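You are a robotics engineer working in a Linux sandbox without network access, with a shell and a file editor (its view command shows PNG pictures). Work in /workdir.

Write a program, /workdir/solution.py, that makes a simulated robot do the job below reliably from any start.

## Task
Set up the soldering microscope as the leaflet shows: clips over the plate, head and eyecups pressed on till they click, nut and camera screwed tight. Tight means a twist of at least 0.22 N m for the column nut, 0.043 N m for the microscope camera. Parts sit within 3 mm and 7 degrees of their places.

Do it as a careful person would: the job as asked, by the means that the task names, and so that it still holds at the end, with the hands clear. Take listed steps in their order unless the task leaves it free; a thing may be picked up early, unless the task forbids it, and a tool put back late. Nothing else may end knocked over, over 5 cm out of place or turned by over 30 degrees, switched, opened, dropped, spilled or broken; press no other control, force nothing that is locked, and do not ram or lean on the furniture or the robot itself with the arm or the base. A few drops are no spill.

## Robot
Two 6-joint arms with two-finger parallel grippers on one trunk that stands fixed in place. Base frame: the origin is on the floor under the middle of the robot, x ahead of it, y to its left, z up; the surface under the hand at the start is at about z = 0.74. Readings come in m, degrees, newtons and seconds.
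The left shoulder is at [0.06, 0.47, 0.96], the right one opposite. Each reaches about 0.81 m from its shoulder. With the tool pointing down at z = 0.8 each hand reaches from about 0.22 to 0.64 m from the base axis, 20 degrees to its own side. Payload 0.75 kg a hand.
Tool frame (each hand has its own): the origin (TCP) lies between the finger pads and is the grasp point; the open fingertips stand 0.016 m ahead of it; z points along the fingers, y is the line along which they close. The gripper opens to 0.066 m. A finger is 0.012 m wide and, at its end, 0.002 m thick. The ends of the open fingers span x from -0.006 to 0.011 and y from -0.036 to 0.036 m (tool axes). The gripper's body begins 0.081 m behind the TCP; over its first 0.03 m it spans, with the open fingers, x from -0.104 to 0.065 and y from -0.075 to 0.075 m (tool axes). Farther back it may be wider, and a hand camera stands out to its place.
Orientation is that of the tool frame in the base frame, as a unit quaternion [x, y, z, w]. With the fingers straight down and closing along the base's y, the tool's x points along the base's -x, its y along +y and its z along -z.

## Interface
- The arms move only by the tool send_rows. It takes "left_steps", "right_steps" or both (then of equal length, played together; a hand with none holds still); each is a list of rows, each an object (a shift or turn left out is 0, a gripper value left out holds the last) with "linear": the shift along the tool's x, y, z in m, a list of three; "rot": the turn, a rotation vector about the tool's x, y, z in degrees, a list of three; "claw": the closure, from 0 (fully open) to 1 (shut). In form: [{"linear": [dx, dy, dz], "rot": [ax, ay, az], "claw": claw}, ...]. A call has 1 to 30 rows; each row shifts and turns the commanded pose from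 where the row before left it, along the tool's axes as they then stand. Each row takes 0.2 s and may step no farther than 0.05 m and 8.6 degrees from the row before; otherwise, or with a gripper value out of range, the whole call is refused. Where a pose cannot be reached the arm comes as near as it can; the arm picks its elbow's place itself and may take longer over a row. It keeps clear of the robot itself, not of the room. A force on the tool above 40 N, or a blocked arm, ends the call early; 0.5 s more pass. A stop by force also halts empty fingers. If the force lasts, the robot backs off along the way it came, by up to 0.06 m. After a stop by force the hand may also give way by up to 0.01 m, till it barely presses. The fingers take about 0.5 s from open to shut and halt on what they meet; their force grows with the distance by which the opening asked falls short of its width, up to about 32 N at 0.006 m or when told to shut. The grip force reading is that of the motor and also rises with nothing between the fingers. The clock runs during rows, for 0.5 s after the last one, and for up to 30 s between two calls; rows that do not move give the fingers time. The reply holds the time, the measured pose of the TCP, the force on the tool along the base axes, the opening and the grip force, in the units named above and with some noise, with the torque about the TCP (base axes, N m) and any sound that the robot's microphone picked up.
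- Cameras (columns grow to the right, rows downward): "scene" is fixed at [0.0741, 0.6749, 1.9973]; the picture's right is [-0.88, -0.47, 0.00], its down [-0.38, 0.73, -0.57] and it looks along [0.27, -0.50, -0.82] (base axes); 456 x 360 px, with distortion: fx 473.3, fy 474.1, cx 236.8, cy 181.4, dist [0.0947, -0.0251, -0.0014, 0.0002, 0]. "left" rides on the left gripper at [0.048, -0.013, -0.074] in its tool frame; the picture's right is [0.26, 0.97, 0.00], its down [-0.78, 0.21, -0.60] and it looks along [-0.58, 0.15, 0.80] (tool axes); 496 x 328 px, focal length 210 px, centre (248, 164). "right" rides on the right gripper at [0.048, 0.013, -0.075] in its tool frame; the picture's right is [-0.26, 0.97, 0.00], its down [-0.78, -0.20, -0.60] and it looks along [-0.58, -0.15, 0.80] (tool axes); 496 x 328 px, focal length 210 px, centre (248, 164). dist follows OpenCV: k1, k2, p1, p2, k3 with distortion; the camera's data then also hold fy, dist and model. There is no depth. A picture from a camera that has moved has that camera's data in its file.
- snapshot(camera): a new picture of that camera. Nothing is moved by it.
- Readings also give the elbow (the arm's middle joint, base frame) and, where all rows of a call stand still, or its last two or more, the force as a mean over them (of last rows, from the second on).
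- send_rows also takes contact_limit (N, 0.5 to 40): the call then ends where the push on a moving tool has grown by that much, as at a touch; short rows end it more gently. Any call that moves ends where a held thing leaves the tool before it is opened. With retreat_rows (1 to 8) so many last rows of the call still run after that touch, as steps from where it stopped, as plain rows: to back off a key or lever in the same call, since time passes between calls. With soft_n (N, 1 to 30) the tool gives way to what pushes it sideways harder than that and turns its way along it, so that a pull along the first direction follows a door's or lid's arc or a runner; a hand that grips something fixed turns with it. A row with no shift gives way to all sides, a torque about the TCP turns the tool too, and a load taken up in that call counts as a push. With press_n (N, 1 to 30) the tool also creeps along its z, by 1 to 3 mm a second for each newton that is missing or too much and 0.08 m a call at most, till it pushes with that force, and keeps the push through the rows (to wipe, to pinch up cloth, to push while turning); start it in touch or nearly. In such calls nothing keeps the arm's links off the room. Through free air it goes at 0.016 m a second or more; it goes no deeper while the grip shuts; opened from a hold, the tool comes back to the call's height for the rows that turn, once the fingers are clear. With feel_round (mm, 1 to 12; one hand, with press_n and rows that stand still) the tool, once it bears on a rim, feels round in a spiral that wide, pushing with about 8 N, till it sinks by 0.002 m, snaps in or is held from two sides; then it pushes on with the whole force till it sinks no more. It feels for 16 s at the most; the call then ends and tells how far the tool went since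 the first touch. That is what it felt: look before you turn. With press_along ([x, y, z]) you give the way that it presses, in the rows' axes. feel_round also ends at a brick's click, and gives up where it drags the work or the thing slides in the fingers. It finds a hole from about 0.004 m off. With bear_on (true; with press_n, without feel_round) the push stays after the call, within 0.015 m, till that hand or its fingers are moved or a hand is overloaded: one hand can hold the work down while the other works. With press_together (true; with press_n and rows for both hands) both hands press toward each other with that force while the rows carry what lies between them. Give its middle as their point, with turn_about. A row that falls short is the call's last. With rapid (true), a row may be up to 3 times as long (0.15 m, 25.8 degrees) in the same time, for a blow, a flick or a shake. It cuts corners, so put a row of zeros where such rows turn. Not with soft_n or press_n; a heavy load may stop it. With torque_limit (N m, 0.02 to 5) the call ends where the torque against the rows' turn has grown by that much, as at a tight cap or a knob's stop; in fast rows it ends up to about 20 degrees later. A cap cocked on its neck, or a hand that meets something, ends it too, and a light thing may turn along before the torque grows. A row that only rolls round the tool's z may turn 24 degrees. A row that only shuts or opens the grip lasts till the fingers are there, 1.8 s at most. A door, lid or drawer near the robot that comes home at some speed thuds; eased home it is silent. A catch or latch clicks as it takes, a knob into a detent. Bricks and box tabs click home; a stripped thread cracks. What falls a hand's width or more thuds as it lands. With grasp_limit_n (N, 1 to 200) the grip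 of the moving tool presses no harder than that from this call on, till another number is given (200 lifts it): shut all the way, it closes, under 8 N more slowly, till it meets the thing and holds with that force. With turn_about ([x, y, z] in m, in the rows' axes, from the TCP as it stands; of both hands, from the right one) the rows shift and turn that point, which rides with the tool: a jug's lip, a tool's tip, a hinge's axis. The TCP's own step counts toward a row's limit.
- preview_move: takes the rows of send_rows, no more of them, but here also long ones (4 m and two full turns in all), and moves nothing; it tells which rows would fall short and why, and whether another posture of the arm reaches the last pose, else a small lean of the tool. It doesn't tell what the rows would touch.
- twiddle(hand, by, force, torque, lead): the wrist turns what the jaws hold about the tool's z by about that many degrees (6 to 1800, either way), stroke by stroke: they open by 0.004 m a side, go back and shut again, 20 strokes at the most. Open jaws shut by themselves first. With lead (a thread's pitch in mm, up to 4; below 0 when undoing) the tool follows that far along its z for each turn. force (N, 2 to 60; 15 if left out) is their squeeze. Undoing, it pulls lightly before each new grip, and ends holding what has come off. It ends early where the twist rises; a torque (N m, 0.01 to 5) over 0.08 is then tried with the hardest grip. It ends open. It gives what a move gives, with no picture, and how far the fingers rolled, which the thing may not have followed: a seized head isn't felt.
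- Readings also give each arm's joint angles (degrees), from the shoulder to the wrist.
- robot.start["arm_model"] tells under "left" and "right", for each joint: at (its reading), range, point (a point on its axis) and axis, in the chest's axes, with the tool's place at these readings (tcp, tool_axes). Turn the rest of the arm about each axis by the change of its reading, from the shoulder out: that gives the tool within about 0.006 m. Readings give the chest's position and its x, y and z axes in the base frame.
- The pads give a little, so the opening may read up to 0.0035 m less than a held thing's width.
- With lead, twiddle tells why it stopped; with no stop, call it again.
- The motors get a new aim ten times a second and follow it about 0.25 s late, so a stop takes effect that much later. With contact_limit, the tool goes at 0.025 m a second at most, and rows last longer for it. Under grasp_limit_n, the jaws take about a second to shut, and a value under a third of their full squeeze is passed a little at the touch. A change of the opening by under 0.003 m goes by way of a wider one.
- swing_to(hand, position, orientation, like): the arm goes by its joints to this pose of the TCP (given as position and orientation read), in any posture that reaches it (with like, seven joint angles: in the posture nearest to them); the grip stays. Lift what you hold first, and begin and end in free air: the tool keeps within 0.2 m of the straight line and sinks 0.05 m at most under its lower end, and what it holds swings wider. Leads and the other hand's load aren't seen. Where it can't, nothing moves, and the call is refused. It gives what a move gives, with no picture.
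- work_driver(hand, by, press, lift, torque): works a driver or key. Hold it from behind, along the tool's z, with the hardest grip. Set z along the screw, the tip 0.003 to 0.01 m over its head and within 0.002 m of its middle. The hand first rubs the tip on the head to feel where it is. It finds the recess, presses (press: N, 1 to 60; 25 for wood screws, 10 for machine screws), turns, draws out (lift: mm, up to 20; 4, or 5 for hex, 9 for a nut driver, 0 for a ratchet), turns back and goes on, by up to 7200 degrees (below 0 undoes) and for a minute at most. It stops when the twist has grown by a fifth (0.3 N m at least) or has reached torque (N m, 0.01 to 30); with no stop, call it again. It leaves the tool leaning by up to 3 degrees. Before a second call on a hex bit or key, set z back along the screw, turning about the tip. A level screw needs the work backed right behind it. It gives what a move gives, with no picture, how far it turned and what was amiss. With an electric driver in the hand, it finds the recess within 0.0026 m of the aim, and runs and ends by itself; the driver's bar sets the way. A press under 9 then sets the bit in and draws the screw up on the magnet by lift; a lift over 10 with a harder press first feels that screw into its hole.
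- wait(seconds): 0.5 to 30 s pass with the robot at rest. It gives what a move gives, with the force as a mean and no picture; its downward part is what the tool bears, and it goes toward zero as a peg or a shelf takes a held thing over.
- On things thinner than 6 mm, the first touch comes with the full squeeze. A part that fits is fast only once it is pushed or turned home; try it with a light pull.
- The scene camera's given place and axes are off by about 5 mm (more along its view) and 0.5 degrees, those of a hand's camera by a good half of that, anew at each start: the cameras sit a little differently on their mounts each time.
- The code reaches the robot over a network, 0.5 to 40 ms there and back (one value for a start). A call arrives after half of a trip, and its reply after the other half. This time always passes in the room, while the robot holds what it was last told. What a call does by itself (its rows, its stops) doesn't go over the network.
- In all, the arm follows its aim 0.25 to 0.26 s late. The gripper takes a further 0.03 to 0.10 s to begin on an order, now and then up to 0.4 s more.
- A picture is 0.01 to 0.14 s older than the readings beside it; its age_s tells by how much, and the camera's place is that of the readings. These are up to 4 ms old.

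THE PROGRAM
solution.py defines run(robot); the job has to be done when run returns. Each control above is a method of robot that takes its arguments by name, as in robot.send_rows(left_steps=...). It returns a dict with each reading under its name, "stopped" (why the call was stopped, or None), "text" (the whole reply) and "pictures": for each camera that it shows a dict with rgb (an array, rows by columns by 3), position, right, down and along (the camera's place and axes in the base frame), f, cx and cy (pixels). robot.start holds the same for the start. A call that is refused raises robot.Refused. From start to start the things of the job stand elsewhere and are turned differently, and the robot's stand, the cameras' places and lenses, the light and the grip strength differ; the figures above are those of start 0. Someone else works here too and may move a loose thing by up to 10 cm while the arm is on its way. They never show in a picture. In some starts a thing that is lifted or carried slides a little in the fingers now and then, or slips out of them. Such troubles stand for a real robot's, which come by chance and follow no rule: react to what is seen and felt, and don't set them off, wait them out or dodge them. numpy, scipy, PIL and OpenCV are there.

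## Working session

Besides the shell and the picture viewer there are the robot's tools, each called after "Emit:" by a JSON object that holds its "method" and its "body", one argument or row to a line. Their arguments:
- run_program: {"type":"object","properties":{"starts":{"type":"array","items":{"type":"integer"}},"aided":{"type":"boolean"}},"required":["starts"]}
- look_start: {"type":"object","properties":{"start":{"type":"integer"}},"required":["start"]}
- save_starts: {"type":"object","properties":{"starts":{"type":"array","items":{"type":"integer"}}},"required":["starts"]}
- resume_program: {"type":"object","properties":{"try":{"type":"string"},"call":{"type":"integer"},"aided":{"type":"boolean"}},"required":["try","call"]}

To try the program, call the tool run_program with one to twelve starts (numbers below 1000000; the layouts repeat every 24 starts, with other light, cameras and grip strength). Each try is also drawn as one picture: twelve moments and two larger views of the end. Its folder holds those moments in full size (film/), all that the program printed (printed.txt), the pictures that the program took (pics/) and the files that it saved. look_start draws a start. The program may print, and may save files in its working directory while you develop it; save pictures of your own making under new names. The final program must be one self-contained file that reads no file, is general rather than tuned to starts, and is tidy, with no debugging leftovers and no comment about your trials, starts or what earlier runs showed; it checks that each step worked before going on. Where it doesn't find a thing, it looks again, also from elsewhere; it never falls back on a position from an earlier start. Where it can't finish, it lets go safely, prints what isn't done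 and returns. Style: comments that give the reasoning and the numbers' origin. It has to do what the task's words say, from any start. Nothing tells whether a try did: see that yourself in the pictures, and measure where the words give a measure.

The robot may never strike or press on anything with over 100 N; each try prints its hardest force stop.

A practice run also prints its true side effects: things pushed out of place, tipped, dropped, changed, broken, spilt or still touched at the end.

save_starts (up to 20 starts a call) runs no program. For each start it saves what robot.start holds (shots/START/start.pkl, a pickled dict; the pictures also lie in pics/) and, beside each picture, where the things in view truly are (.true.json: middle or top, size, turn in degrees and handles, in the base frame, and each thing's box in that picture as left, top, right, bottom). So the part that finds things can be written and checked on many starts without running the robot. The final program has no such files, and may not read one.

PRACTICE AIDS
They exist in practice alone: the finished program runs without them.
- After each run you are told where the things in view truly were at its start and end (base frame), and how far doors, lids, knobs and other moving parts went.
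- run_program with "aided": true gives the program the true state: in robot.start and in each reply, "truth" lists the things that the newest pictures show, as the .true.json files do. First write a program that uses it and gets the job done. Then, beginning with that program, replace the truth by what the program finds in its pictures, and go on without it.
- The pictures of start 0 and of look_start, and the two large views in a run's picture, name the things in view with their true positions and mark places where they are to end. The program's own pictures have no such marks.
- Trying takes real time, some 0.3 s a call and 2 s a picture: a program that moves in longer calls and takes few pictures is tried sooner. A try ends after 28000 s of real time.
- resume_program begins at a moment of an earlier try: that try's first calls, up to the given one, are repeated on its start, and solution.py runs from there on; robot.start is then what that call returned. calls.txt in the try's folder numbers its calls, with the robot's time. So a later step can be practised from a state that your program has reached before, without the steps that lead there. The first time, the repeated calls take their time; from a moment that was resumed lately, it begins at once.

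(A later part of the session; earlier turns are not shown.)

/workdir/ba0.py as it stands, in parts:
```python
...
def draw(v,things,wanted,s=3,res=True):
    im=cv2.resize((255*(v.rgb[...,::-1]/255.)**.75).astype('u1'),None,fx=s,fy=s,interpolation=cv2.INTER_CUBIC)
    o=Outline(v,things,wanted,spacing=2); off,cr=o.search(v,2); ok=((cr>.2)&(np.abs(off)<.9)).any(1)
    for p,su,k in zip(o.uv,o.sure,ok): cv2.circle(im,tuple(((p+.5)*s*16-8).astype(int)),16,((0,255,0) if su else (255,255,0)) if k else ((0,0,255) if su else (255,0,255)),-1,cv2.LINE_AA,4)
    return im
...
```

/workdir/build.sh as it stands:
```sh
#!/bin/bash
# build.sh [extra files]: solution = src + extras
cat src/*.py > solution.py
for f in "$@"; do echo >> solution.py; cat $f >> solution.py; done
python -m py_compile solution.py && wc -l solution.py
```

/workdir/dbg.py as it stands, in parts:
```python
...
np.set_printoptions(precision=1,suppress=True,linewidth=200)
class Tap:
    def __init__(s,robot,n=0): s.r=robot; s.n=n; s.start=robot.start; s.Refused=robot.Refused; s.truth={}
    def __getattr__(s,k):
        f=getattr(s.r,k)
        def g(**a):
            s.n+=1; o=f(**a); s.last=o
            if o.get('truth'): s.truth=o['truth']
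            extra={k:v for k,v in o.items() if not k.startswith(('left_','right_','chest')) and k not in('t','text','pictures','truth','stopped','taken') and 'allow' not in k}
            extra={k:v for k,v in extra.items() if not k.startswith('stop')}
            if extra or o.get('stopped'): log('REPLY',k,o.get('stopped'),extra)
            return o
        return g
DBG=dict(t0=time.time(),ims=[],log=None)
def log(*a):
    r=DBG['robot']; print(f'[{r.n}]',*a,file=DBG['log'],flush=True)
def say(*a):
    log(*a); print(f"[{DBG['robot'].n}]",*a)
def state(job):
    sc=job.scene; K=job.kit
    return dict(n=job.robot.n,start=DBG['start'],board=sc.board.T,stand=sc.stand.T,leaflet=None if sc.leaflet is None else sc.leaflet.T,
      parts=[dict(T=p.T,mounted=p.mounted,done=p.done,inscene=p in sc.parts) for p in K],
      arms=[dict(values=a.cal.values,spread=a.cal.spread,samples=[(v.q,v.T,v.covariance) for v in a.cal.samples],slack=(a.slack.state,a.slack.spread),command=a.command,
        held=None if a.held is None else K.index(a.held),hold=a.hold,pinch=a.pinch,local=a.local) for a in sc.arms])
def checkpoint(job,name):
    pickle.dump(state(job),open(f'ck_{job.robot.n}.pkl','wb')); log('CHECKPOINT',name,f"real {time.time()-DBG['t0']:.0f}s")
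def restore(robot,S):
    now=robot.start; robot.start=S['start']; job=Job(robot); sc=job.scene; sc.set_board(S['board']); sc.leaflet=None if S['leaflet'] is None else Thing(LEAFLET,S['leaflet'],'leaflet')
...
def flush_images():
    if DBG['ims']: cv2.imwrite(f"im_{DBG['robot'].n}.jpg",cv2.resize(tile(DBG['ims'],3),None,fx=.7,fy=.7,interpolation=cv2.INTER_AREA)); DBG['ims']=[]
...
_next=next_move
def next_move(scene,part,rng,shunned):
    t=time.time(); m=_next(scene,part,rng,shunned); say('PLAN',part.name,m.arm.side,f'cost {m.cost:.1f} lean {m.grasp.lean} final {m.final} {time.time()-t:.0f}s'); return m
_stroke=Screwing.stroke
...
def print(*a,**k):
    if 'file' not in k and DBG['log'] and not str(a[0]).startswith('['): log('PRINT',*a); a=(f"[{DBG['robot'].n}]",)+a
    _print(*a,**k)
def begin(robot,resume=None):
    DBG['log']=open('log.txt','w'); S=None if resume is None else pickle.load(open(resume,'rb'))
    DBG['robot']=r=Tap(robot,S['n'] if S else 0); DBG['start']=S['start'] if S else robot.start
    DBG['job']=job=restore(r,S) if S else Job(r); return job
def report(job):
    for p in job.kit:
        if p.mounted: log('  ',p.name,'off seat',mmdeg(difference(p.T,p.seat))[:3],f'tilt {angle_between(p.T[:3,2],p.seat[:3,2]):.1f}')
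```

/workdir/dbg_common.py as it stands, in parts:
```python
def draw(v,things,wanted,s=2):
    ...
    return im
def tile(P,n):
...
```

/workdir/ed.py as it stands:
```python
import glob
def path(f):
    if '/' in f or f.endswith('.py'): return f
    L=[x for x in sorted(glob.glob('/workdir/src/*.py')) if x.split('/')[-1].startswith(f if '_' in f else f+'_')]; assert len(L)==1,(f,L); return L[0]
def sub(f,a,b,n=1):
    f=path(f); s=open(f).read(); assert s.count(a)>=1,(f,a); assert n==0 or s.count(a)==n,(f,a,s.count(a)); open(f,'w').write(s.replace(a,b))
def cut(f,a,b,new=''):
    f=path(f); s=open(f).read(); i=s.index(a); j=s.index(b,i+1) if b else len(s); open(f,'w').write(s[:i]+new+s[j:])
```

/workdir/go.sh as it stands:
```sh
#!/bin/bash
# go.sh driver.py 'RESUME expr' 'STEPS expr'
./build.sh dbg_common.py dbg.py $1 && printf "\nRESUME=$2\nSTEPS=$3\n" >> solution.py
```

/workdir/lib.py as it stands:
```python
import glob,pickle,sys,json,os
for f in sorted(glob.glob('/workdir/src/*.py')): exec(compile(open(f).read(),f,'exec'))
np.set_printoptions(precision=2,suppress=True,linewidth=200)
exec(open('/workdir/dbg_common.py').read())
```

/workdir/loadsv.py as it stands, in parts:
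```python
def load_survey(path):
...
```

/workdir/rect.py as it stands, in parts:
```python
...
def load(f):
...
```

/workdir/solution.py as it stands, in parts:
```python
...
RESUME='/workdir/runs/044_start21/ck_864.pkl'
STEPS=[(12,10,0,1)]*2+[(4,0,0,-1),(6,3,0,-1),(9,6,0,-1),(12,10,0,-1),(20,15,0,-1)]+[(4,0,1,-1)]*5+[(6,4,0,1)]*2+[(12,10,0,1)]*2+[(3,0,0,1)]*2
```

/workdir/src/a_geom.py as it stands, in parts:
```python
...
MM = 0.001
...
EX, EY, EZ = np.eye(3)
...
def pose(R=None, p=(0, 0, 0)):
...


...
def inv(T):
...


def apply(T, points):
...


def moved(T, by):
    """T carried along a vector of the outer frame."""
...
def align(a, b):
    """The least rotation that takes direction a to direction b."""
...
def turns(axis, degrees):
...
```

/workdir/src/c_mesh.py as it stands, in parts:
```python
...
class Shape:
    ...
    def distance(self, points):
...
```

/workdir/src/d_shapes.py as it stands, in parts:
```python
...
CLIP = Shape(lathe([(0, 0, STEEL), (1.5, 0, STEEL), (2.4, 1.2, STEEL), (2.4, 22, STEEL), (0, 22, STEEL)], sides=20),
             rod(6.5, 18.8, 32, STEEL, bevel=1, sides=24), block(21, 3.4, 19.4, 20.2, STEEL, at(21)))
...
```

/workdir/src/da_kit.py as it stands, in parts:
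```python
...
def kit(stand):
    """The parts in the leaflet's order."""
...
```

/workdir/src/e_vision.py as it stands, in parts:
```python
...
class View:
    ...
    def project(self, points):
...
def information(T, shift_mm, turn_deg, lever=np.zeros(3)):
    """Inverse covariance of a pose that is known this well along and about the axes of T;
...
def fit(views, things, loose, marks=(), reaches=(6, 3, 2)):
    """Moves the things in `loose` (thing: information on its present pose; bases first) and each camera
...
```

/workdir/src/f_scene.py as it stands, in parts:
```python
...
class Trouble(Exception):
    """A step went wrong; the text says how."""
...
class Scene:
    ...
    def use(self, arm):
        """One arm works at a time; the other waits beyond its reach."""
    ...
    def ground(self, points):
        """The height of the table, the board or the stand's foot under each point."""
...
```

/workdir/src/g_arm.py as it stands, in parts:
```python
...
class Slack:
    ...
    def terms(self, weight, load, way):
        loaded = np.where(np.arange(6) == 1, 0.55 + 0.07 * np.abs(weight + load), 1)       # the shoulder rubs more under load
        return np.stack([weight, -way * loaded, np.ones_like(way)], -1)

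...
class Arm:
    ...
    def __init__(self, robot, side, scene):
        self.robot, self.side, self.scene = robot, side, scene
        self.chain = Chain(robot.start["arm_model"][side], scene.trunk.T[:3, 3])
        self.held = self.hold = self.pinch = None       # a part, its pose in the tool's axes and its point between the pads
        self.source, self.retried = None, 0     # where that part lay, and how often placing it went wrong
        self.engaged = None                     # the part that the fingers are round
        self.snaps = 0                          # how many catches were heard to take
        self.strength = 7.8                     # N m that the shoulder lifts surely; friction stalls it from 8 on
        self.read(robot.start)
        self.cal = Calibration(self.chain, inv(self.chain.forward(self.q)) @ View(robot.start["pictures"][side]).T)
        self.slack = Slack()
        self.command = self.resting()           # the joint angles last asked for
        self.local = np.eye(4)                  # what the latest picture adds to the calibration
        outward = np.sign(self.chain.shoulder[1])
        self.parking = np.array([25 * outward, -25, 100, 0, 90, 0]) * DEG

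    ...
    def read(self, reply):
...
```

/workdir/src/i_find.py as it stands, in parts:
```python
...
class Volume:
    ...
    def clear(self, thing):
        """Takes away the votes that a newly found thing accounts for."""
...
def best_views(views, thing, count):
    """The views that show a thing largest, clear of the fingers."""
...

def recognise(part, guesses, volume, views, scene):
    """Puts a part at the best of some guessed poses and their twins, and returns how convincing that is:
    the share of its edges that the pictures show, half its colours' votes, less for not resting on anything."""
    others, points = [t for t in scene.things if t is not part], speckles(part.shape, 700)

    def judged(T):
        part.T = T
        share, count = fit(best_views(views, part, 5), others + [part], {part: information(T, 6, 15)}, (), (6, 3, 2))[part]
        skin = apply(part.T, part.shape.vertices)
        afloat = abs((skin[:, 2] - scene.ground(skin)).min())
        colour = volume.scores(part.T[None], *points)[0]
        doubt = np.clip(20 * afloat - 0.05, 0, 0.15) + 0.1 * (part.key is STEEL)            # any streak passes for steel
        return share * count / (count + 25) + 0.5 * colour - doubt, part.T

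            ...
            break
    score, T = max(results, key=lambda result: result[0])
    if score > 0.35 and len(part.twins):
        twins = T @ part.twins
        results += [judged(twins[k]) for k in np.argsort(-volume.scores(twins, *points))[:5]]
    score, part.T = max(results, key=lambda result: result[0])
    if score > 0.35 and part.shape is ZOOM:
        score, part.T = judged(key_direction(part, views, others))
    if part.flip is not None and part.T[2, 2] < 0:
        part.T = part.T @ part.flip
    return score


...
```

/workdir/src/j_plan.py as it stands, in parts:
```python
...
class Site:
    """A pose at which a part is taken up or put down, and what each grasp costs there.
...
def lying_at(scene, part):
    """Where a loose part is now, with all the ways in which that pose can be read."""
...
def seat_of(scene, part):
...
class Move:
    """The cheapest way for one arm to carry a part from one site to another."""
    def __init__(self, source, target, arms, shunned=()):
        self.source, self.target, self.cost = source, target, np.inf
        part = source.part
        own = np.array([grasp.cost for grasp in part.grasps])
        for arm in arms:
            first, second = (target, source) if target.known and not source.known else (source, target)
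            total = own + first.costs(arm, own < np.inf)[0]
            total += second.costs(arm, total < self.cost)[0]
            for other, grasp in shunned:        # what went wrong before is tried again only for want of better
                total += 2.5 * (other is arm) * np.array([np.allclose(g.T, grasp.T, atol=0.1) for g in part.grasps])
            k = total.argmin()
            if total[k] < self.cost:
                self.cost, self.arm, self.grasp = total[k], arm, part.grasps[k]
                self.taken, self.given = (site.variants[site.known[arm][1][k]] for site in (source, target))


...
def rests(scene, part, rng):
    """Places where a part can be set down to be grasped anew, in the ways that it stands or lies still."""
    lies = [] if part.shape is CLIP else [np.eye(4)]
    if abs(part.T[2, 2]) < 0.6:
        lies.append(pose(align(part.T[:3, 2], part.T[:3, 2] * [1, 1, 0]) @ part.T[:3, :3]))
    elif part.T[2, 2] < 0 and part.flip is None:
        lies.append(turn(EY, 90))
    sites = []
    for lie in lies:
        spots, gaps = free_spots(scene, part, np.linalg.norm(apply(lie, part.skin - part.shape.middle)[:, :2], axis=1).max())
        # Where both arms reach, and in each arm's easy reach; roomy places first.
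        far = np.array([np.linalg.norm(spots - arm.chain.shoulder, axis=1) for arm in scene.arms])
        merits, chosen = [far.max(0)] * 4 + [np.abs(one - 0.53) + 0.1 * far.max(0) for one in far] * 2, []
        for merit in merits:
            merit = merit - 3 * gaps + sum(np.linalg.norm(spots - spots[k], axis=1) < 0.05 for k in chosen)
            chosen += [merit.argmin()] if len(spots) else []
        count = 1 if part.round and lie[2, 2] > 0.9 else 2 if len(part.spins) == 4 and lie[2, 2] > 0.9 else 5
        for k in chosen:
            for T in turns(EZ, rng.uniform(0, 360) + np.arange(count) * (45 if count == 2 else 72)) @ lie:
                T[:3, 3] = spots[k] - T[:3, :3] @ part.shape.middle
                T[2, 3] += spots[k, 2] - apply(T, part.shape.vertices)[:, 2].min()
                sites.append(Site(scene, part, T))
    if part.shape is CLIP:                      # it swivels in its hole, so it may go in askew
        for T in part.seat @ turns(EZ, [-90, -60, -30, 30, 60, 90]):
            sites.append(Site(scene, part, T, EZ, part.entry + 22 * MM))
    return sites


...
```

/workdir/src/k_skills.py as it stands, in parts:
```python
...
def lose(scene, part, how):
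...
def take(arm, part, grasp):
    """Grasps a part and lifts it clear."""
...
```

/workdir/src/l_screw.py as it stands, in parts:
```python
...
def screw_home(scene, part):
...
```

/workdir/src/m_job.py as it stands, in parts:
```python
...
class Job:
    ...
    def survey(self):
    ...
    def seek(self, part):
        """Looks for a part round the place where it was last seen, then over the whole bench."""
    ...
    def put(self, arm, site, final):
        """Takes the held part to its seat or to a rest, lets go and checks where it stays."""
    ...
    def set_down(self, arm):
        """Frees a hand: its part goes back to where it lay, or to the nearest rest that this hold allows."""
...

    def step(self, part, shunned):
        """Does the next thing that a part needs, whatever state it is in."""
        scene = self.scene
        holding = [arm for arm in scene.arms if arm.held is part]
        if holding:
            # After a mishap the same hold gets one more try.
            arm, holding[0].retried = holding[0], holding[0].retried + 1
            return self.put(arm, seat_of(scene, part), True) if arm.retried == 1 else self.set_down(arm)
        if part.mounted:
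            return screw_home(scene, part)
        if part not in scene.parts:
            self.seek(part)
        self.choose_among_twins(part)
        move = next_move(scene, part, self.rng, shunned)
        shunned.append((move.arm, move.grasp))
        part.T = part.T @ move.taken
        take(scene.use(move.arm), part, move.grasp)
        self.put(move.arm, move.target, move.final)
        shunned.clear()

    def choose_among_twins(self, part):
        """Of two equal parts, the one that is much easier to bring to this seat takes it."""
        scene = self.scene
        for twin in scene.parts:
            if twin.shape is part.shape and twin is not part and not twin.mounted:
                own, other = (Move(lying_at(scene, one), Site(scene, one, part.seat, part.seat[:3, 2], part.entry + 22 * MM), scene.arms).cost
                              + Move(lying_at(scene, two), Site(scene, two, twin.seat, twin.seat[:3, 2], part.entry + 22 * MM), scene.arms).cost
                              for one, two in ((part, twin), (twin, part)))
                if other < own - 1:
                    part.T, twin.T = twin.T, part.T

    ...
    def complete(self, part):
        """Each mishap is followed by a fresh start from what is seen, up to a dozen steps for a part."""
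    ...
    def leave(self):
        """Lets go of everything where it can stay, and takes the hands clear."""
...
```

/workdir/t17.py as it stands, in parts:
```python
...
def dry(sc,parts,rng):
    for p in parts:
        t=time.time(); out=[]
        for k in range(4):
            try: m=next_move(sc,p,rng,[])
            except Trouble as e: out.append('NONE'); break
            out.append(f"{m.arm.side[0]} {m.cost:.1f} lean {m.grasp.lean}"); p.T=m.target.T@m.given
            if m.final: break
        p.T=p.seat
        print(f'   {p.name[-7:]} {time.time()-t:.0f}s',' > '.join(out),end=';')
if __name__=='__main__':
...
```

```bash
cd /workdir; cat > e.py <<'EOF'
from ed import *
sub('j_p','''    if part.shape is CLIP:                      # it swivels in its hole, so it may go in askew
        for T in part.seat @ turns(EZ, [-90, -60, -30, 30, 60, 90]):
            sites.append(Site(scene, part, T, EZ, part.entry + 22 * MM))
    return sites
''','''    return sites
''')
cut('j_p','def next_move',None,'''def making_room(scene, part, rng):
    """If neighbours hem a part in: the move that takes the worst of them away."""
    everything = scene.parts

    def ease(without):
        scene.parts = [other for other in everything if other not in without]
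        here = lying_at(scene, part)
        cost = Move(here, here, scene.arms).cost
        scene.parts = everything
        return cost

    def gap(other):
        return other.shape.distance(apply(inv(other.T) @ part.T, part.skin)).min()

    near = sorted((other for other in everything if other is not part and not other.mounted and gap(other) < 0.07), key=gap)
    if near and ease([]) > ease(near) + 12:
        for other in sorted(near, key=lambda other: ease([other])):
            here = lying_at(scene, other)
            moves = [Move(here, rest, scene.arms) for rest in rests(scene, other, rng)
                     if np.linalg.norm(rest.T[:3, 3] - part.middle) > 0.13]
            if moves and min(move.cost for move in moves) < 25:
                return min(moves, key=lambda move: move.cost)
    return None


def next_move(scene, part, rng, shunned):
    """Straight to the seat if that is easy; else to the rest from which the whole way is cheapest."""
    here, seat = lying_at(scene, part), seat_of(scene, part)
    best = Move(here, seat, scene.arms, shunned)
    least, best.final = best.cost, True
    if least < 9:
        return best
    room = making_room(scene, part, rng)
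    if room is not None:
        return room
    # A clip swivels in its hole, so it may go in askew and be set right from above.
    askew = [Site(scene, part, T, EZ, part.entry + 22 * MM) for T in part.seat @ turns(EZ, [-90, -60, -30, 30, 60, 90])
             if part.shape is CLIP]
    for rest in askew + rests(scene, part, rng):
        there = Move(here, rest, scene.arms, shunned)
        if there.cost + 4 < least:
            # A rest with no way on still counts if it stands the part up or brings it nearer.
            gain = 5 * (rest.T[2, 2] - part.T[2, 2]) + 10 * np.linalg.norm(part.T[:2, 3] - seat.T[:2, 3]) \\
                - 10 * np.linalg.norm(rest.T[:2, 3] - seat.T[:2, 3])
            onward = [Move(rest, seat, scene.arms).cost, 60 - 5 * gain]
            if min(onward) > 20 and there.cost + 12 < least:
                onward += [Move(rest, hole, scene.arms).cost + 6 for hole in askew]
            if there.cost + 4 + min(onward) < least:
                best, least = there, there.cost + 4 + min(onward)
    if least == np.inf:
        raise Trouble(f"no hand can take the {part.name} where it lies")
    return best
''')
sub('j_p','self.source, self.target, self.cost = source, target, np.inf\n        part = source.part\n','self.part, self.target, self.cost, self.final = source.part, target, np.inf, False\n        part = source.part\n')
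cut('m_job','    def step(','    def choose_among','''    def step(self, part, shunned):
        """Does the next thing that a part needs, whatever state it is in."""
        scene = self.scene
        for arm in scene.arms:
            if arm.held is not None:
                # After a mishap the same hold gets one more try; then the part is set down and looked at afresh.
                held, arm.retried = arm.held, arm.retried + 1
                if held is part and arm.retried == 1 and arm.bound_for_seat:
                    return self.put(arm, seat_of(scene, part), True)
                self.set_down(arm)
                return lose(scene, held, "is in doubt")
        if part.mounted:
            return screw_home(scene, part)
        if part not in scene.parts:
            self.seek(part)
        self.choose_among_twins(part)
        move = next_move(scene, part, self.rng, shunned)
        shunned.append((move.arm, move.grasp))
        move.part.T, move.arm.bound_for_seat = move.part.T @ move.taken, move.final
        take(scene.use(move.arm), move.part, move.grasp)
        self.put(move.arm, move.target, move.final)
        shunned.clear()

''')
sub('g_arm',"        self.engaged = None ","        self.bound_for_seat = False             # or for a rest\n        self.engaged = None ")
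sub('t17.py',"p.T=m.target.T@m.given","m.part.T=m.target.T@m.given; out[-1]+='' if m.part is p else ' '+m.part.name")
sub('t17.py',"range(4)","range(6)")
sub('t17.py',"print(f'   {p.name[-7:]}","if len(out)>1 or out[0]=='NONE': print(f'   {p.name[-7:]}")
EOF
python e.py; (python t17.py 9 15 21 > /tmp/a.txt 2>&1 & python t17.py 0 4 17 20 > /tmp/b.txt 2>&1; wait); cat /tmp/a.txt /tmp/b.txt
```

```text
start 9
   ge clip 6s l 3.1 lean -90 > l 5.6 lean -40;   ge clip 9s l 3.1 lean 75 > l 6.0 lean -50 > r 0.7 lean 10;
start 15
   ge clip 3s l 6.7 lean -90 > l 6.4 lean 50;   ge clip 9s l 3.9 lean 75 > l 6.7 lean -50 > l 0.1 lean 0;   om body 16s r 2.6 lean 30 microscope head > r 10.4 lean -120 > r 3.0 lean 40 > r 2.0 lean -30;
start 21
   ge clip 6s l 9.0 lean 60 > r 0.1 lean 0;   om body 8s r 4.4 lean -40 > r 0.6 lean 10;   yepiece 4s r 4.7 lean 135 > r 3.3 lean -50;
start 0
   ge clip 6s l 10.4 lean 50 > r 0.1 lean 0;    spacer 3s l 0.0 lean 0 > r 2.1 lean 30;   cus arm 8s l 1.5 lean 20 > l 1.7 lean 30 > l 1.7 lean -20 > r 4.3 lean -30 > r 1.0 lean -10;
start 4
   ge clip 4s l 3.7 lean 90 > l 4.3 lean 45;   ge clip 8s l 8.0 lean -50 > r 0.1 lean 0;    collar 3s r 0.1 lean 0 > r 2.8 lean -20;
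start 17
   ge clip 0s NONE;   ge clip 13s l 3.5 lean -90 > l 6.1 lean -50 > r 0.1 lean 0;   om body 4s r 6.5 lean 120 > r 4.1 lean 60;
start 20
   ge clip 8s r 6.3 lean -40 > r 0.1 lean 0;   umn nut 5s l 0.2 lean 0 > r 0.0 lean 0;
```

```bash
cd /workdir; cat > t25.py <<'EOF'
exec(open('lib.py').read()); exec(open('loadsv.py').read())
s=17
sc,arms,views,sv,D=load_survey(f'sv/{s}.pkl'); sc.arms=arms; rng=np.random.default_rng(0)
parts=kit(sc.stand)
for p,(n,T) in zip(parts,pickle.load(open(f'sv/{s}_parts.pkl','rb'))): p.T=T
sc.parts=list(parts); parts[0].T=parts[0].seat
p=parts[1]; print(apply(inv(sc.board.T),p.T[:3,3])/MM,p.T[:3,:3], (apply(p.T,p.skin)[:,2].min()-.748)/MM)
for t in sc.things: 
    if t is not p:
        g=t.shape.distance(apply(inv(t.T)@p.T,p.skin)).min()
        if g<.06: print(t.name,g/MM)
P=[]
for v in best_views(views,p,3):
    uv=v.project(p.middle); im=draw(v,sc.things,[p],4); x,y=(uv*4).astype(int); P.append(np.pad(im,((200,200),(200,200),(0,0)))[y:y+400,x:x+400])
cv2.imwrite('v/a.png',tile(P,3))
EOF
python t25.py
```

```text
[ -5.6  120.89   9.79] [[-0.86  0.16 -0.49]
 [ 0.51  0.18 -0.84]
 [-0.04 -0.97 -0.23]] -2.488861664363573
table 5.511138335636445
board -2.4888616643635557
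stand 12.453821069124542
```

View /workdir/v/a.png

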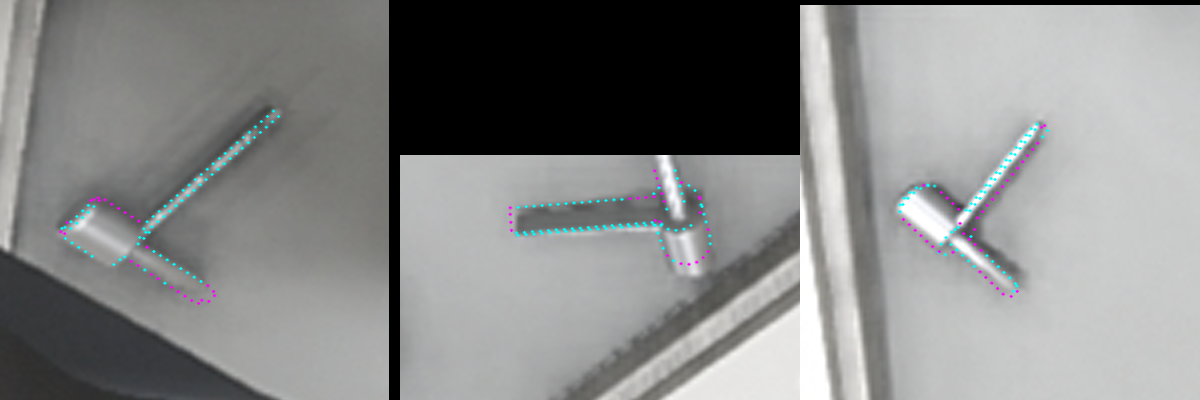

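```bash
cd /workdir; cat > e.py <<'EOF'
from ed import *
sub('i_f','def recognise(','''def levelled(part, scene):
    """The nearest pose in which a part stands or lies flat on the ground."""
    axis, middle = part.T[:3, 2], part.middle
    T = pose(align(axis, axis * ([0, 0, 1] if abs(axis[2]) > 0.7 else [1, 1, 0])) @ part.T[:3, :3])
    T = moved(T, middle - apply(T, part.shape.middle))
    skin = apply(T, part.shape.vertices)
    return moved(T, (scene.ground(skin) - skin[:, 2]).max() * EZ)


def recognise(''')
sub('i_f','''    def judged(T):
        part.T = T
        share, count = fit(best_views(views, part, 5), others + [part], {part: information(T, 6, 15)}, (), (6, 3, 2))[part]
''','''    def judged(T, shift_mm=6, turn_deg=15):
        part.T = T
        doubt = information(np.eye(4), shift_mm, turn_deg, part.middle - T[:3, 3])
        share, count = fit(best_views(views, part, 5), others + [part], {part: doubt}, (), (6, 3, 2))[part]
''')
sub('i_f','''    if part.flip is not None and part.T[2, 2] < 0:''','''    if score > 0.35:                            # most parts lie flat, which pictures from afar show poorly
        flat = judged(levelled(part, scene), (4, 4, 0.3), (0.5, 0.5, 10))
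        score, part.T = max([(score, free), flat], key=lambda result: result[0] + 0.06 * (result is flat))
    if part.flip is not None and part.T[2, 2] < 0:''')
sub('i_f','''        flat = judged(levelled''','''        free, flat = part.T, judged(levelled''')
EOF
python e.py; (python t15.py 9 15 21 > /tmp/a.txt 2>&1 & python t15.py 0 4 17 20 > /tmp/b.txt 2>&1; wait); cat /tmp/a.txt /tmp/b.txt; python t17.py 17
```

```text
start 9 53 [1.01 0.88 0.85 1.   0.91 1.   0.8  0.95 0.86 0.95 0.92 0.91 0.83 0.84 0.8  0.98]
   stage clip True 0.85 err 3.2 tilt 84 90
start 15 57 [1.19 0.85 0.83 1.11 0.95 0.92 0.81 0.95 0.94 0.99 1.04 0.99 0.94 0.83 0.98 1.02]
start 21 67 [1.09 0.9  0.94 1.07 1.01 0.98 0.79 0.99 0.97 0.87 0.99 0.78 0.81 0.55 0.9  0.7 ]
   eyecup False 0.55 err 5.1 tilt 26 29
start 0 52 [1.04 0.91 0.92 0.95 0.93 0.93 0.81 0.95 0.92 0.88 0.99 0.96 0.73 0.72 0.94 0.99]
start 4 54 [1.08 1.01 0.92 1.08 1.   0.99 0.88 0.97 0.91 0.97 1.03 1.03 0.95 0.89 0.95 1.05]
   column nut True 0.88 err 1.7 tilt 9 0
start 17 63 [1.02 0.91 0.77 1.09 1.01 0.9  0.79 0.93 0.8  0.8  0.92 0.9  0.84 0.78 0.9  0.92]
   eyecup True 0.84 err 419.1 tilt 26 0
start 20 47 [1.05 0.89 0.79 1.09 0.92 1.   0.71 0.87 1.02 0.99 0.93 0.87 0.94 0.89 0.99 0.99]

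start 17
   ge clip 7s l 4.9 lean -90 > l 4.3 lean -50;   ge clip 17s l 3.3 lean -90 > l 5.8 lean -50 > r 0.1 lean 0;   om body 5s r 6.7 lean 120 > r 4.2 lean 45;
```

```bash
cd /workdir; cat > x3.py <<'EOF'
def run(robot):
    job=begin(robot,RESUME)
    try:
        if not RESUME:
            job.survey(); say('survey',[round(float(getattr(p,'score',0)),2) for p in job.kit],len(job.scene.parts)); checkpoint(job,'survey')
        for k in STEPS:
            p=job.kit[k]
            try: job.complete(p)
            except Trouble as e:
                say('GIVEN UP',p.name,e)
                if k not in(1,2,12,13): break
                job.leave()
            flush_images(); checkpoint(job,p.name)
        job.leave()
    except Exception: say(traceback.format_exc()[-400:])
    flush_images(); report(job); say('END',[p.name for p in job.kit if not p.done],f"real {time.time()-DBG['t0']:.0f}s cpu {time.process_time():.0f}s")
EOF
cat > e.py <<'EOF'
from ed import *
sub('dbg.py',"            s.n+=1; o=f(**a)","            if time.time()-DBG['t0']>CAP: raise RuntimeError('time cap')\n            s.n+=1; o=f(**a)")
sub('dbg.py',"class Tap:","CAP=4500\nclass Tap:")
sub('dbg.py',"say('PLAN',part.name,","log('PLAN',m.part.name,")
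sub('dbg.py',"held=None if a.held is None else K.index(a.held),hold=a.hold,pinch=a.pinch,local=a.local)","held=None if a.held is None else K.index(a.held),hold=a.hold,pinch=a.pinch,local=a.local,strength=a.strength)")
sub('dbg.py',"""f"real {time.time()-DBG['t0']:.0f}s")
def restore""","""f"real {time.time()-DBG['t0']:.0f}s cpu {time.process_time():.0f}s")
def restore""")
EOF
python e.py && ./go.sh x3.py None 'range(16)'; (for i in $(seq 1 20); do sleep 120; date; top -bn1 | head -12 | tail -10; done > /tmp/top.txt 2>&1 &)
```

```text
2562 solution.py
```

Emit:
{"method": "run_program", "body": {
  "starts": [2,7,8,16],
  "aided": true
}}

```text
start 2: the program ran to its end; ended at 1527 s after 857 calls; force stops 0; side effects: none; picture: runs/047_start2/film.png
truly, at the start (base frame, m): stage plate middle [0.272, 0.191, 0.753], turned -163.0 degrees; stage clip middle [0.479, 0.425, 0.745], turned 23.0 degrees; stage clip middle [0.379, 0.424, 0.745], turned 15.0 degrees; long spacer middle [0.475, 0.167, 0.785], turned 89.0 degrees; focus arm middle [0.444, 0.236, 0.773], turned -90.0 degrees; red collar middle [0.349, 0.156, 0.754], turned 117.0 degrees; ring light middle [0.278, 0.38, 0.762], turned 48.0 degrees; zoom body middle [0.572, -0.162, 0.785], turned 101.0 degrees; eyepiece middle [0.313, -0.155, 0.773], turned -11.0 degrees; eyepiece middle [0.582, -0.043, 0.765], turned -94.0 degrees; camera adapter middle [0.324, -0.314, 0.776], turned 87.0 degrees; column nut middle [0.586, 0.072, 0.748], turned -174.0 degrees; microscope head middle [0.56, -0.278, 0.781], turned -5.0 degrees; eyecup middle [0.439, -0.199, 0.756], turned 82.0 degrees; eyecup middle [0.391, -0.292, 0.756], turned -162.0 degrees; microscope camera middle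 [0.451, -0.376, 0.769], turned -10.0 degrees
truly, at the end (base frame, m): stage plate middle [0.366, 0.015, 0.773], turned 59.0 degrees; stage clip middle [0.378, -0.021, 0.776], turned -163.0 degrees; stage clip middle [0.379, 0.424, 0.745], turned 15.0 degrees; long spacer middle [0.469, 0.001, 0.819], turned -7.0 degrees; focus arm middle [0.412, 0.009, 0.882], turned -98.0 degrees; red collar middle [0.47, 0.001, 0.913], turned 171.0 degrees; ring light middle [0.279, 0.379, 0.762], turned 48.0 degrees; zoom body middle [0.572, -0.162, 0.785], turned 101.0 degrees; eyepiece middle [0.313, -0.156, 0.773], turned -11.0 degrees; eyepiece middle [0.582, -0.043, 0.765], turned -94.0 degrees; camera adapter middle [0.324, -0.315, 0.776], turned 87.0 degrees; column nut middle [0.469, 0.001, 0.927], turned 14.0 degrees; microscope head middle [0.561, -0.278, 0.78], turned -4.0 degrees; eyecup middle [0.439, -0.2, 0.756], turned 82.0 degrees; eyecup middle [0.391, -0.293, 0.756], turned -162.0 degrees; microscope camera middle [0.451, -0.377, 0.769], turned -10.0 degrees
[108] survey [0.97, 0.65, 0.43, 1.07, 0.87, 1.01, 0.76, 0.86, 0.94, 0.88, 0.94, 0.89, 0.87, 0.89, 0.84, 1.0] 15
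[131] Trying again: no hand can take the stage clip where it lies.
[131] Trying again: no hand can take the stage clip where it lies.
[131] Trying again: no hand can take the stage clip where it lies.
[131] Trying again: no hand can take the stage clip where it lies.
[131] Trying again: no hand can take the stage clip where it lies.
[131] Trying again: no hand can take the stage clip where it lies.
[131] Trying again: no hand can take the stage clip where it lies.
[131] Trying again: no hand can take the stage clip where it lies.
[131] Trying again: no hand can take the stage clip where it lies.
[131] Trying again: no hand can take the stage clip where it lies.
[131] Trying again: no hand can take the stage clip where it lies.
[131] Trying again: no hand can take the stage clip where it lies.
[131] GIVEN UP stage clip no hand can take the stage clip where it lies
[309] Trying again: the focus arm is not where it was.
[460] Trying again: the column nut sticks.
[483] Trying again: the column nut sticks.
[572] Trying again: the fingers do not get round the column nut.
[764] Trying again: the fingers missed the column nut.
[777] Trying again: the fingers missed the column nut.
[791] Trying again: the fingers do not get round the column nut.
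[807] Trying again: the left arm was stopped: stopped in row 2 (left hand): the held thing left the tool; the commanded pose is now the measured one.
[822] Trying again: the fingers do not get round the column nut.
[838] Trying again: the fingers missed the column nut.
[852] Trying again: the fingers do not get round the column nut.
[852] GIVEN UP column nut the fingers do not get round the column nut
[857] END ['stage clip', 'column nut', 'ring light', 'zoom body', 'microscope head', 'eyepiece', 'eyepiece', 'eyecup', 'eyecup', 'camera adapter', 'microscope camera'] real 2041s cpu 389s

start 7: the program ran to its end; ended at 1650 s after 1023 calls; force stops 0; side effects: none; picture: runs/047_start7/film.png
truly, at the start (base frame, m): stage plate middle [0.352, 0.211, 0.753], turned -90.0 degrees; stage clip middle [0.493, 0.195, 0.753], turned -65.0 degrees; stage clip middle [0.497, 0.434, 0.747], turned -132.0 degrees; long spacer middle [0.555, 0.163, 0.785], turned -171.0 degrees; focus arm middle [0.494, 0.286, 0.773], turned -90.0 degrees; red collar middle [0.417, 0.204, 0.754], turned -71.0 degrees; ring light middle [0.371, 0.413, 0.762], turned -83.0 degrees; zoom body middle [0.475, -0.113, 0.793], turned -58.0 degrees; eyepiece middle [0.306, -0.09, 0.773], turned 86.0 degrees; eyepiece middle [0.363, -0.17, 0.773], turned 54.0 degrees; camera adapter middle [0.301, -0.245, 0.776], turned -157.0 degrees; column nut middle [0.483, 0.384, 0.756], turned -90.0 degrees; microscope head middle [0.604, -0.249, 0.78], turned 67.0 degrees; eyecup middle [0.634, -0.122, 0.748], turned 150.0 degrees; eyecup middle [0.442, -0.219, 0.756], turned -36.0 degrees; microscope camera middle [0.449, -0.299, 0.769], turned -1.0 degrees
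truly, at the end (base frame, m): long spacer middle [0.511, 0.05, 0.819], turned -92.0 degrees; focus arm middle [0.453, 0.052, 0.882], turned -92.0 degrees; red collar middle [0.511, 0.049, 0.913], turned 88.0 degrees; eyepiece middle [0.372, 0.087, 0.996], turned -7.0 degrees; eyepiece middle [0.369, 0.025, 0.996], turned -178.0 degrees; camera adapter middle [0.415, 0.053, 0.994], turned -9.0 degrees; column nut middle [0.511, 0.05, 0.927], turned -173.0 degrees; microscope head middle [0.396, 0.055, 0.964], turned -93.0 degrees; eyecup middle [0.356, 0.025, 1.019], turned -90.0 degrees; eyecup middle [0.359, 0.087, 1.019], turned 87.0 degrees; microscope camera middle [0.415, 0.053, 1.038], turned -1.0 degrees
[90] survey [1.13, 0.87, 0.71, 1.13, 0.95, 1.02, 0.89, 0.94, 0.74, 0.95, 0.94, 0.93, 0.8, 0.85, 0.88, 0.94] 16
[155] Trying again: the fingers do not get round the stage clip.
[162] Trying again: the stage clip is not where it was.
[195] Trying again: the fingers do not get round the stage clip.
[389] Trying again: the column nut is not in its place.
[754] Trying again: the right arm was stopped: stopped (right hand): the held thing left the tool; the commanded pose is now the measured one.
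[1023] END [] real 2349s cpu 322s

start 8: the program ran to its end; ended at 1066 s after 672 calls; force stops 0; side effects: none; picture: runs/047_start8/film.png
truly, at the start (base frame, m): stage plate middle [0.236, 0.276, 0.753], turned 178.0 degrees; stage clip middle [0.446, 0.538, 0.75], turned -89.0 degrees; stage clip middle [0.372, 0.58, 0.745], turned 115.0 degrees; long spacer middle [0.51, 0.125, 0.777], turned -152.0 degrees; focus arm middle [0.394, 0.386, 0.773], turned -90.0 degrees; red collar middle [0.525, 0.006, 0.746], turned -173.0 degrees; ring light middle [0.239, 0.416, 0.762], turned -130.0 degrees; zoom body middle [0.323, -0.171, 0.793], turned 91.0 degrees; eyepiece middle [0.214, -0.018, 0.773], turned 132.0 degrees; eyepiece middle [0.249, -0.25, 0.765], turned -177.0 degrees; camera adapter middle [0.263, -0.098, 0.776], turned 118.0 degrees; column nut middle [0.259, 0.518, 0.756], turned 24.0 degrees; microscope head middle [0.372, -0.086, 0.784], turned 172.0 degrees; eyecup middle [0.357, 0.269, 0.756], turned 141.0 degrees; eyecup middle [0.234, -0.18, 0.756], turned 157.0 degrees; microscope camera middle [0.459, -0.225, 0.769], turned 49.0 degrees
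truly, at the end (base frame, m): stage plate middle [0.35, 0.197, 0.773], turned -177.0 degrees; stage clip middle [0.37, 0.166, 0.776], turned -145.0 degrees; stage clip middle [0.362, 0.233, 0.776], turned -19.0 degrees; long spacer middle [0.454, 0.211, 0.819], turned -172.0 degrees; focus arm middle [0.396, 0.203, 0.882], turned -82.0 degrees; red collar middle [0.454, 0.211, 0.913], turned -83.0 degrees; ring light middle [0.239, 0.415, 0.762], turned -130.0 degrees; zoom body middle [0.324, -0.172, 0.793], turned 91.0 degrees; eyepiece middle [0.214, -0.019, 0.773], turned 132.0 degrees; eyepiece middle [0.249, -0.25, 0.765], turned -177.0 degrees; camera adapter middle [0.263, -0.099, 0.776], turned 118.0 degrees; column nut middle [0.453, 0.211, 0.927], turned -134.0 degrees; microscope head middle [0.368, -0.085, 0.784], turned -161.0 degrees; eyecup middle [0.358, 0.296, 0.756], turned 147.0 degrees; eyecup middle [0.234, -0.181, 0.756], turned 157.0 degrees; microscope camera middle [0.459, -0.226, 0.769], turned 49.0 degrees
[89] survey [0.97, 0.91, 0.84, 1.0, 1.0, 0.99, 0.69, 0.97, 0.87, 0.78, 0.85, 0.8, 0.99, 0.86, 0.83, 1.0] 16
[100] Trying again: the fingers do not get round the stage plate.
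[213] Trying again: the fingers do not get round the stage clip.
[544] Trying again: the fingers missed the column nut.
[556] Trying again: the fingers missed the column nut.
[568] Trying again: the fingers missed the column nut.
[580] Trying again: the fingers missed the column nut.
[593] Trying again: the fingers missed the column nut.
[605] Trying again: the fingers missed the column nut.
[618] Trying again: the fingers missed the column nut.
[631] Trying again: the fingers missed the column nut.
[643] Trying again: the fingers missed the column nut.
[655] Trying again: the fingers missed the column nut.
[667] Trying again: the fingers missed the column nut.
[667] GIVEN UP column nut the fingers missed the column nut
[672] END ['column nut', 'ring light', 'zoom body', 'microscope head', 'eyepiece', 'eyepiece', 'eyecup', 'eyecup', 'camera adapter', 'microscope camera'] real 1438s cpu 237s

start 16: the program ran to its end; ended at 1250 s after 761 calls; force stops 0; side effects: none; picture: runs/047_start16/film.png
truly, at the start (base frame, m): stage plate middle [0.265, 0.019, 0.753], turned 118.0 degrees; stage clip middle [0.278, 0.118, 0.753], turned 126.0 degrees; long spacer middle [0.599, -0.175, 0.757], turned 81.0 degrees; focus arm middle [0.444, 0.036, 0.773], turned -90.0 degrees; ring light middle [0.44, 0.243, 0.754], turned 179.0 degrees; zoom body middle [0.449, -0.056, 0.793], turned 44.0 degrees; eyepiece middle [0.41, -0.321, 0.773], turned -73.0 degrees; eyepiece middle [0.354, -0.463, 0.773], turned 74.0 degrees; camera adapter middle [0.267, -0.554, 0.776], turned 48.0 degrees; column nut middle [0.438, 0.111, 0.756], turned -150.0 degrees; microscope head middle [0.423, -0.572, 0.784], turned 4.0 degrees; eyecup middle [0.596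, -0.401, 0.748], turned 137.0 degrees; eyecup middle [0.409, -0.45, 0.756], turned -2.0 degrees; microscope camera middle [0.577, -0.56, 0.761], turned 22.0 degrees; microscope stand middle [0.392, -0.199, 0.84], turned -90.0 degrees; microscope board middle [0.392, -0.199, 0.751], turned -90.0 degrees
truly, at the end (base frame, m): stage plate middle [0.367, -0.218, 0.773], turned 96.0 degrees; stage clip middle [0.387, -0.25, 0.776], turned -147.0 degrees; stage clip middle [0.381, -0.182, 0.776], turned -21.0 degrees; long spacer middle [0.472, -0.207, 0.819], turned 6.0 degrees; focus arm middle [0.414, -0.213, 0.882], turned -85.0 degrees; red collar middle [0.472, -0.208, 0.913], turned -175.0 degrees; ring light middle [0.44, 0.243, 0.754], turned 179.0 degrees; zoom body middle [0.45, -0.055, 0.793], turned 44.0 degrees; eyepiece middle [0.411, -0.32, 0.773], turned -73.0 degrees; eyepiece middle [0.355, -0.462, 0.773], turned 74.0 degrees; camera adapter middle [0.268, -0.553, 0.776], turned 48.0 degrees; column nut middle [0.472, -0.207, 0.927], turned -17.0 degrees; microscope head middle [0.424, -0.572, 0.784], turned 4.0 degrees; eyecup middle [0.596, -0.401, 0.748], turned 137.0 degrees; eyecup middle [0.41, -0.449, 0.756], turned -2.0 degrees; microscope camera middle [0.577, -0.56, 0.761], turned 22.0 degrees
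[86] survey [1.01, 0.84, 0.75, 1.04, 0.89, 0.88, 0.83, 0.97, 0.77, 0.81, 0.86, 0.92, 0.85, 0.68, 0.83, 0.86] 16
[142] Trying again: the stage clip is not where it was.
[428] Trying again: the column nut does not go in.
[460] Trying again: the column nut does not go in.
[664] Trying again: the fingers missed the column nut.
[677] Trying again: the fingers do not get round the column nut.
[690] Trying again: the fingers do not get round the column nut.
[703] Trying again: the fingers do not get round the column nut.
[716] Trying again: the fingers do not get round the column nut.
[729] Trying again: the fingers do not get round the column nut.
[742] Trying again: the fingers do not get round the column nut.
[755] Trying again: the fingers do not get round the column nut.
[755] GIVEN UP column nut the fingers do not get round the column nut
[761] END ['column nut', 'ring light', 'zoom body', 'microscope head', 'eyepiece', 'eyepiece', 'eyecup', 'eyecup', 'camera adapter', 'microscope camera'] real 1639s cpu 244s
```

```bash
cd /workdir; ls runs | tail -4; sed -n '1,11p;100,110p' /tmp/top.txt | cut -c1-110
```

```text
047_start16
047_start2
047_start7
047_start8
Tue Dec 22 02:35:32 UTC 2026
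%Cpu(s):  2.1 us,  2.1 sy,  0.0 ni, 89.4 id,  2.1 wa,  0.0 hi,  0.0 si,  4.3 st 
MiB Mem :   3984.8 total,   3079.7 free,    740.4 used,    383.2 buff/cache     
MiB Swap:      0.0 total,      0.0 free,      0.0 used.   3244.4 avail Mem 

  PID USER      PR  NI    VIRT    RES    SHR S  %CPU  %MEM     TIME+ COMMAND
 1430 root      20   0       0      0      0 I   4.8   0.0   0:17.47 kdamond.0
    1 root      10 -10   72580  16852  10008 S   0.0   0.4   0:22.40 process_a+
    2 root      20   0       0      0      0 S   0.0   0.0   0:00.00 kthreadd
    3 root      20   0       0      0      0 S   0.0   0.0   0:00.00 pool_work+
    4 root       0 -20       0      0      0 I   0.0   0.0   0:00.00 kworker/R+
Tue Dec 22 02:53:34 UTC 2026
%Cpu(s):  2.4 us,  0.0 sy,  0.0 ni, 97.6 id,  0.0 wa,  0.0 hi,  0.0 si,  0.0 st 
MiB Mem :   3984.8 total,   2840.2 free,    875.9 used,    492.8 buff/cache     
MiB Swap:      0.0 total,      0.0 free,      0.0 used.   3108.9 avail Mem 

  PID USER      PR  NI    VIRT    RES    SHR S  %CPU  %MEM     TIME+ COMMAND
    1 root      10 -10   72556  17056  10008 S   4.9   0.4   0:29.16 process_a+
    2 root      20   0       0      0      0 S   0.0   0.0   0:00.00 kthreadd
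    3 root      20   0       0      0      0 S   0.0   0.0   0:00.00 pool_work+
    4 root       0 -20       0      0      0 I   0.0   0.0   0:00.00 kworker/R+
    5 root       0 -20       0      0      0 I   0.0   0.0   0:00.00 kworker/R+
```

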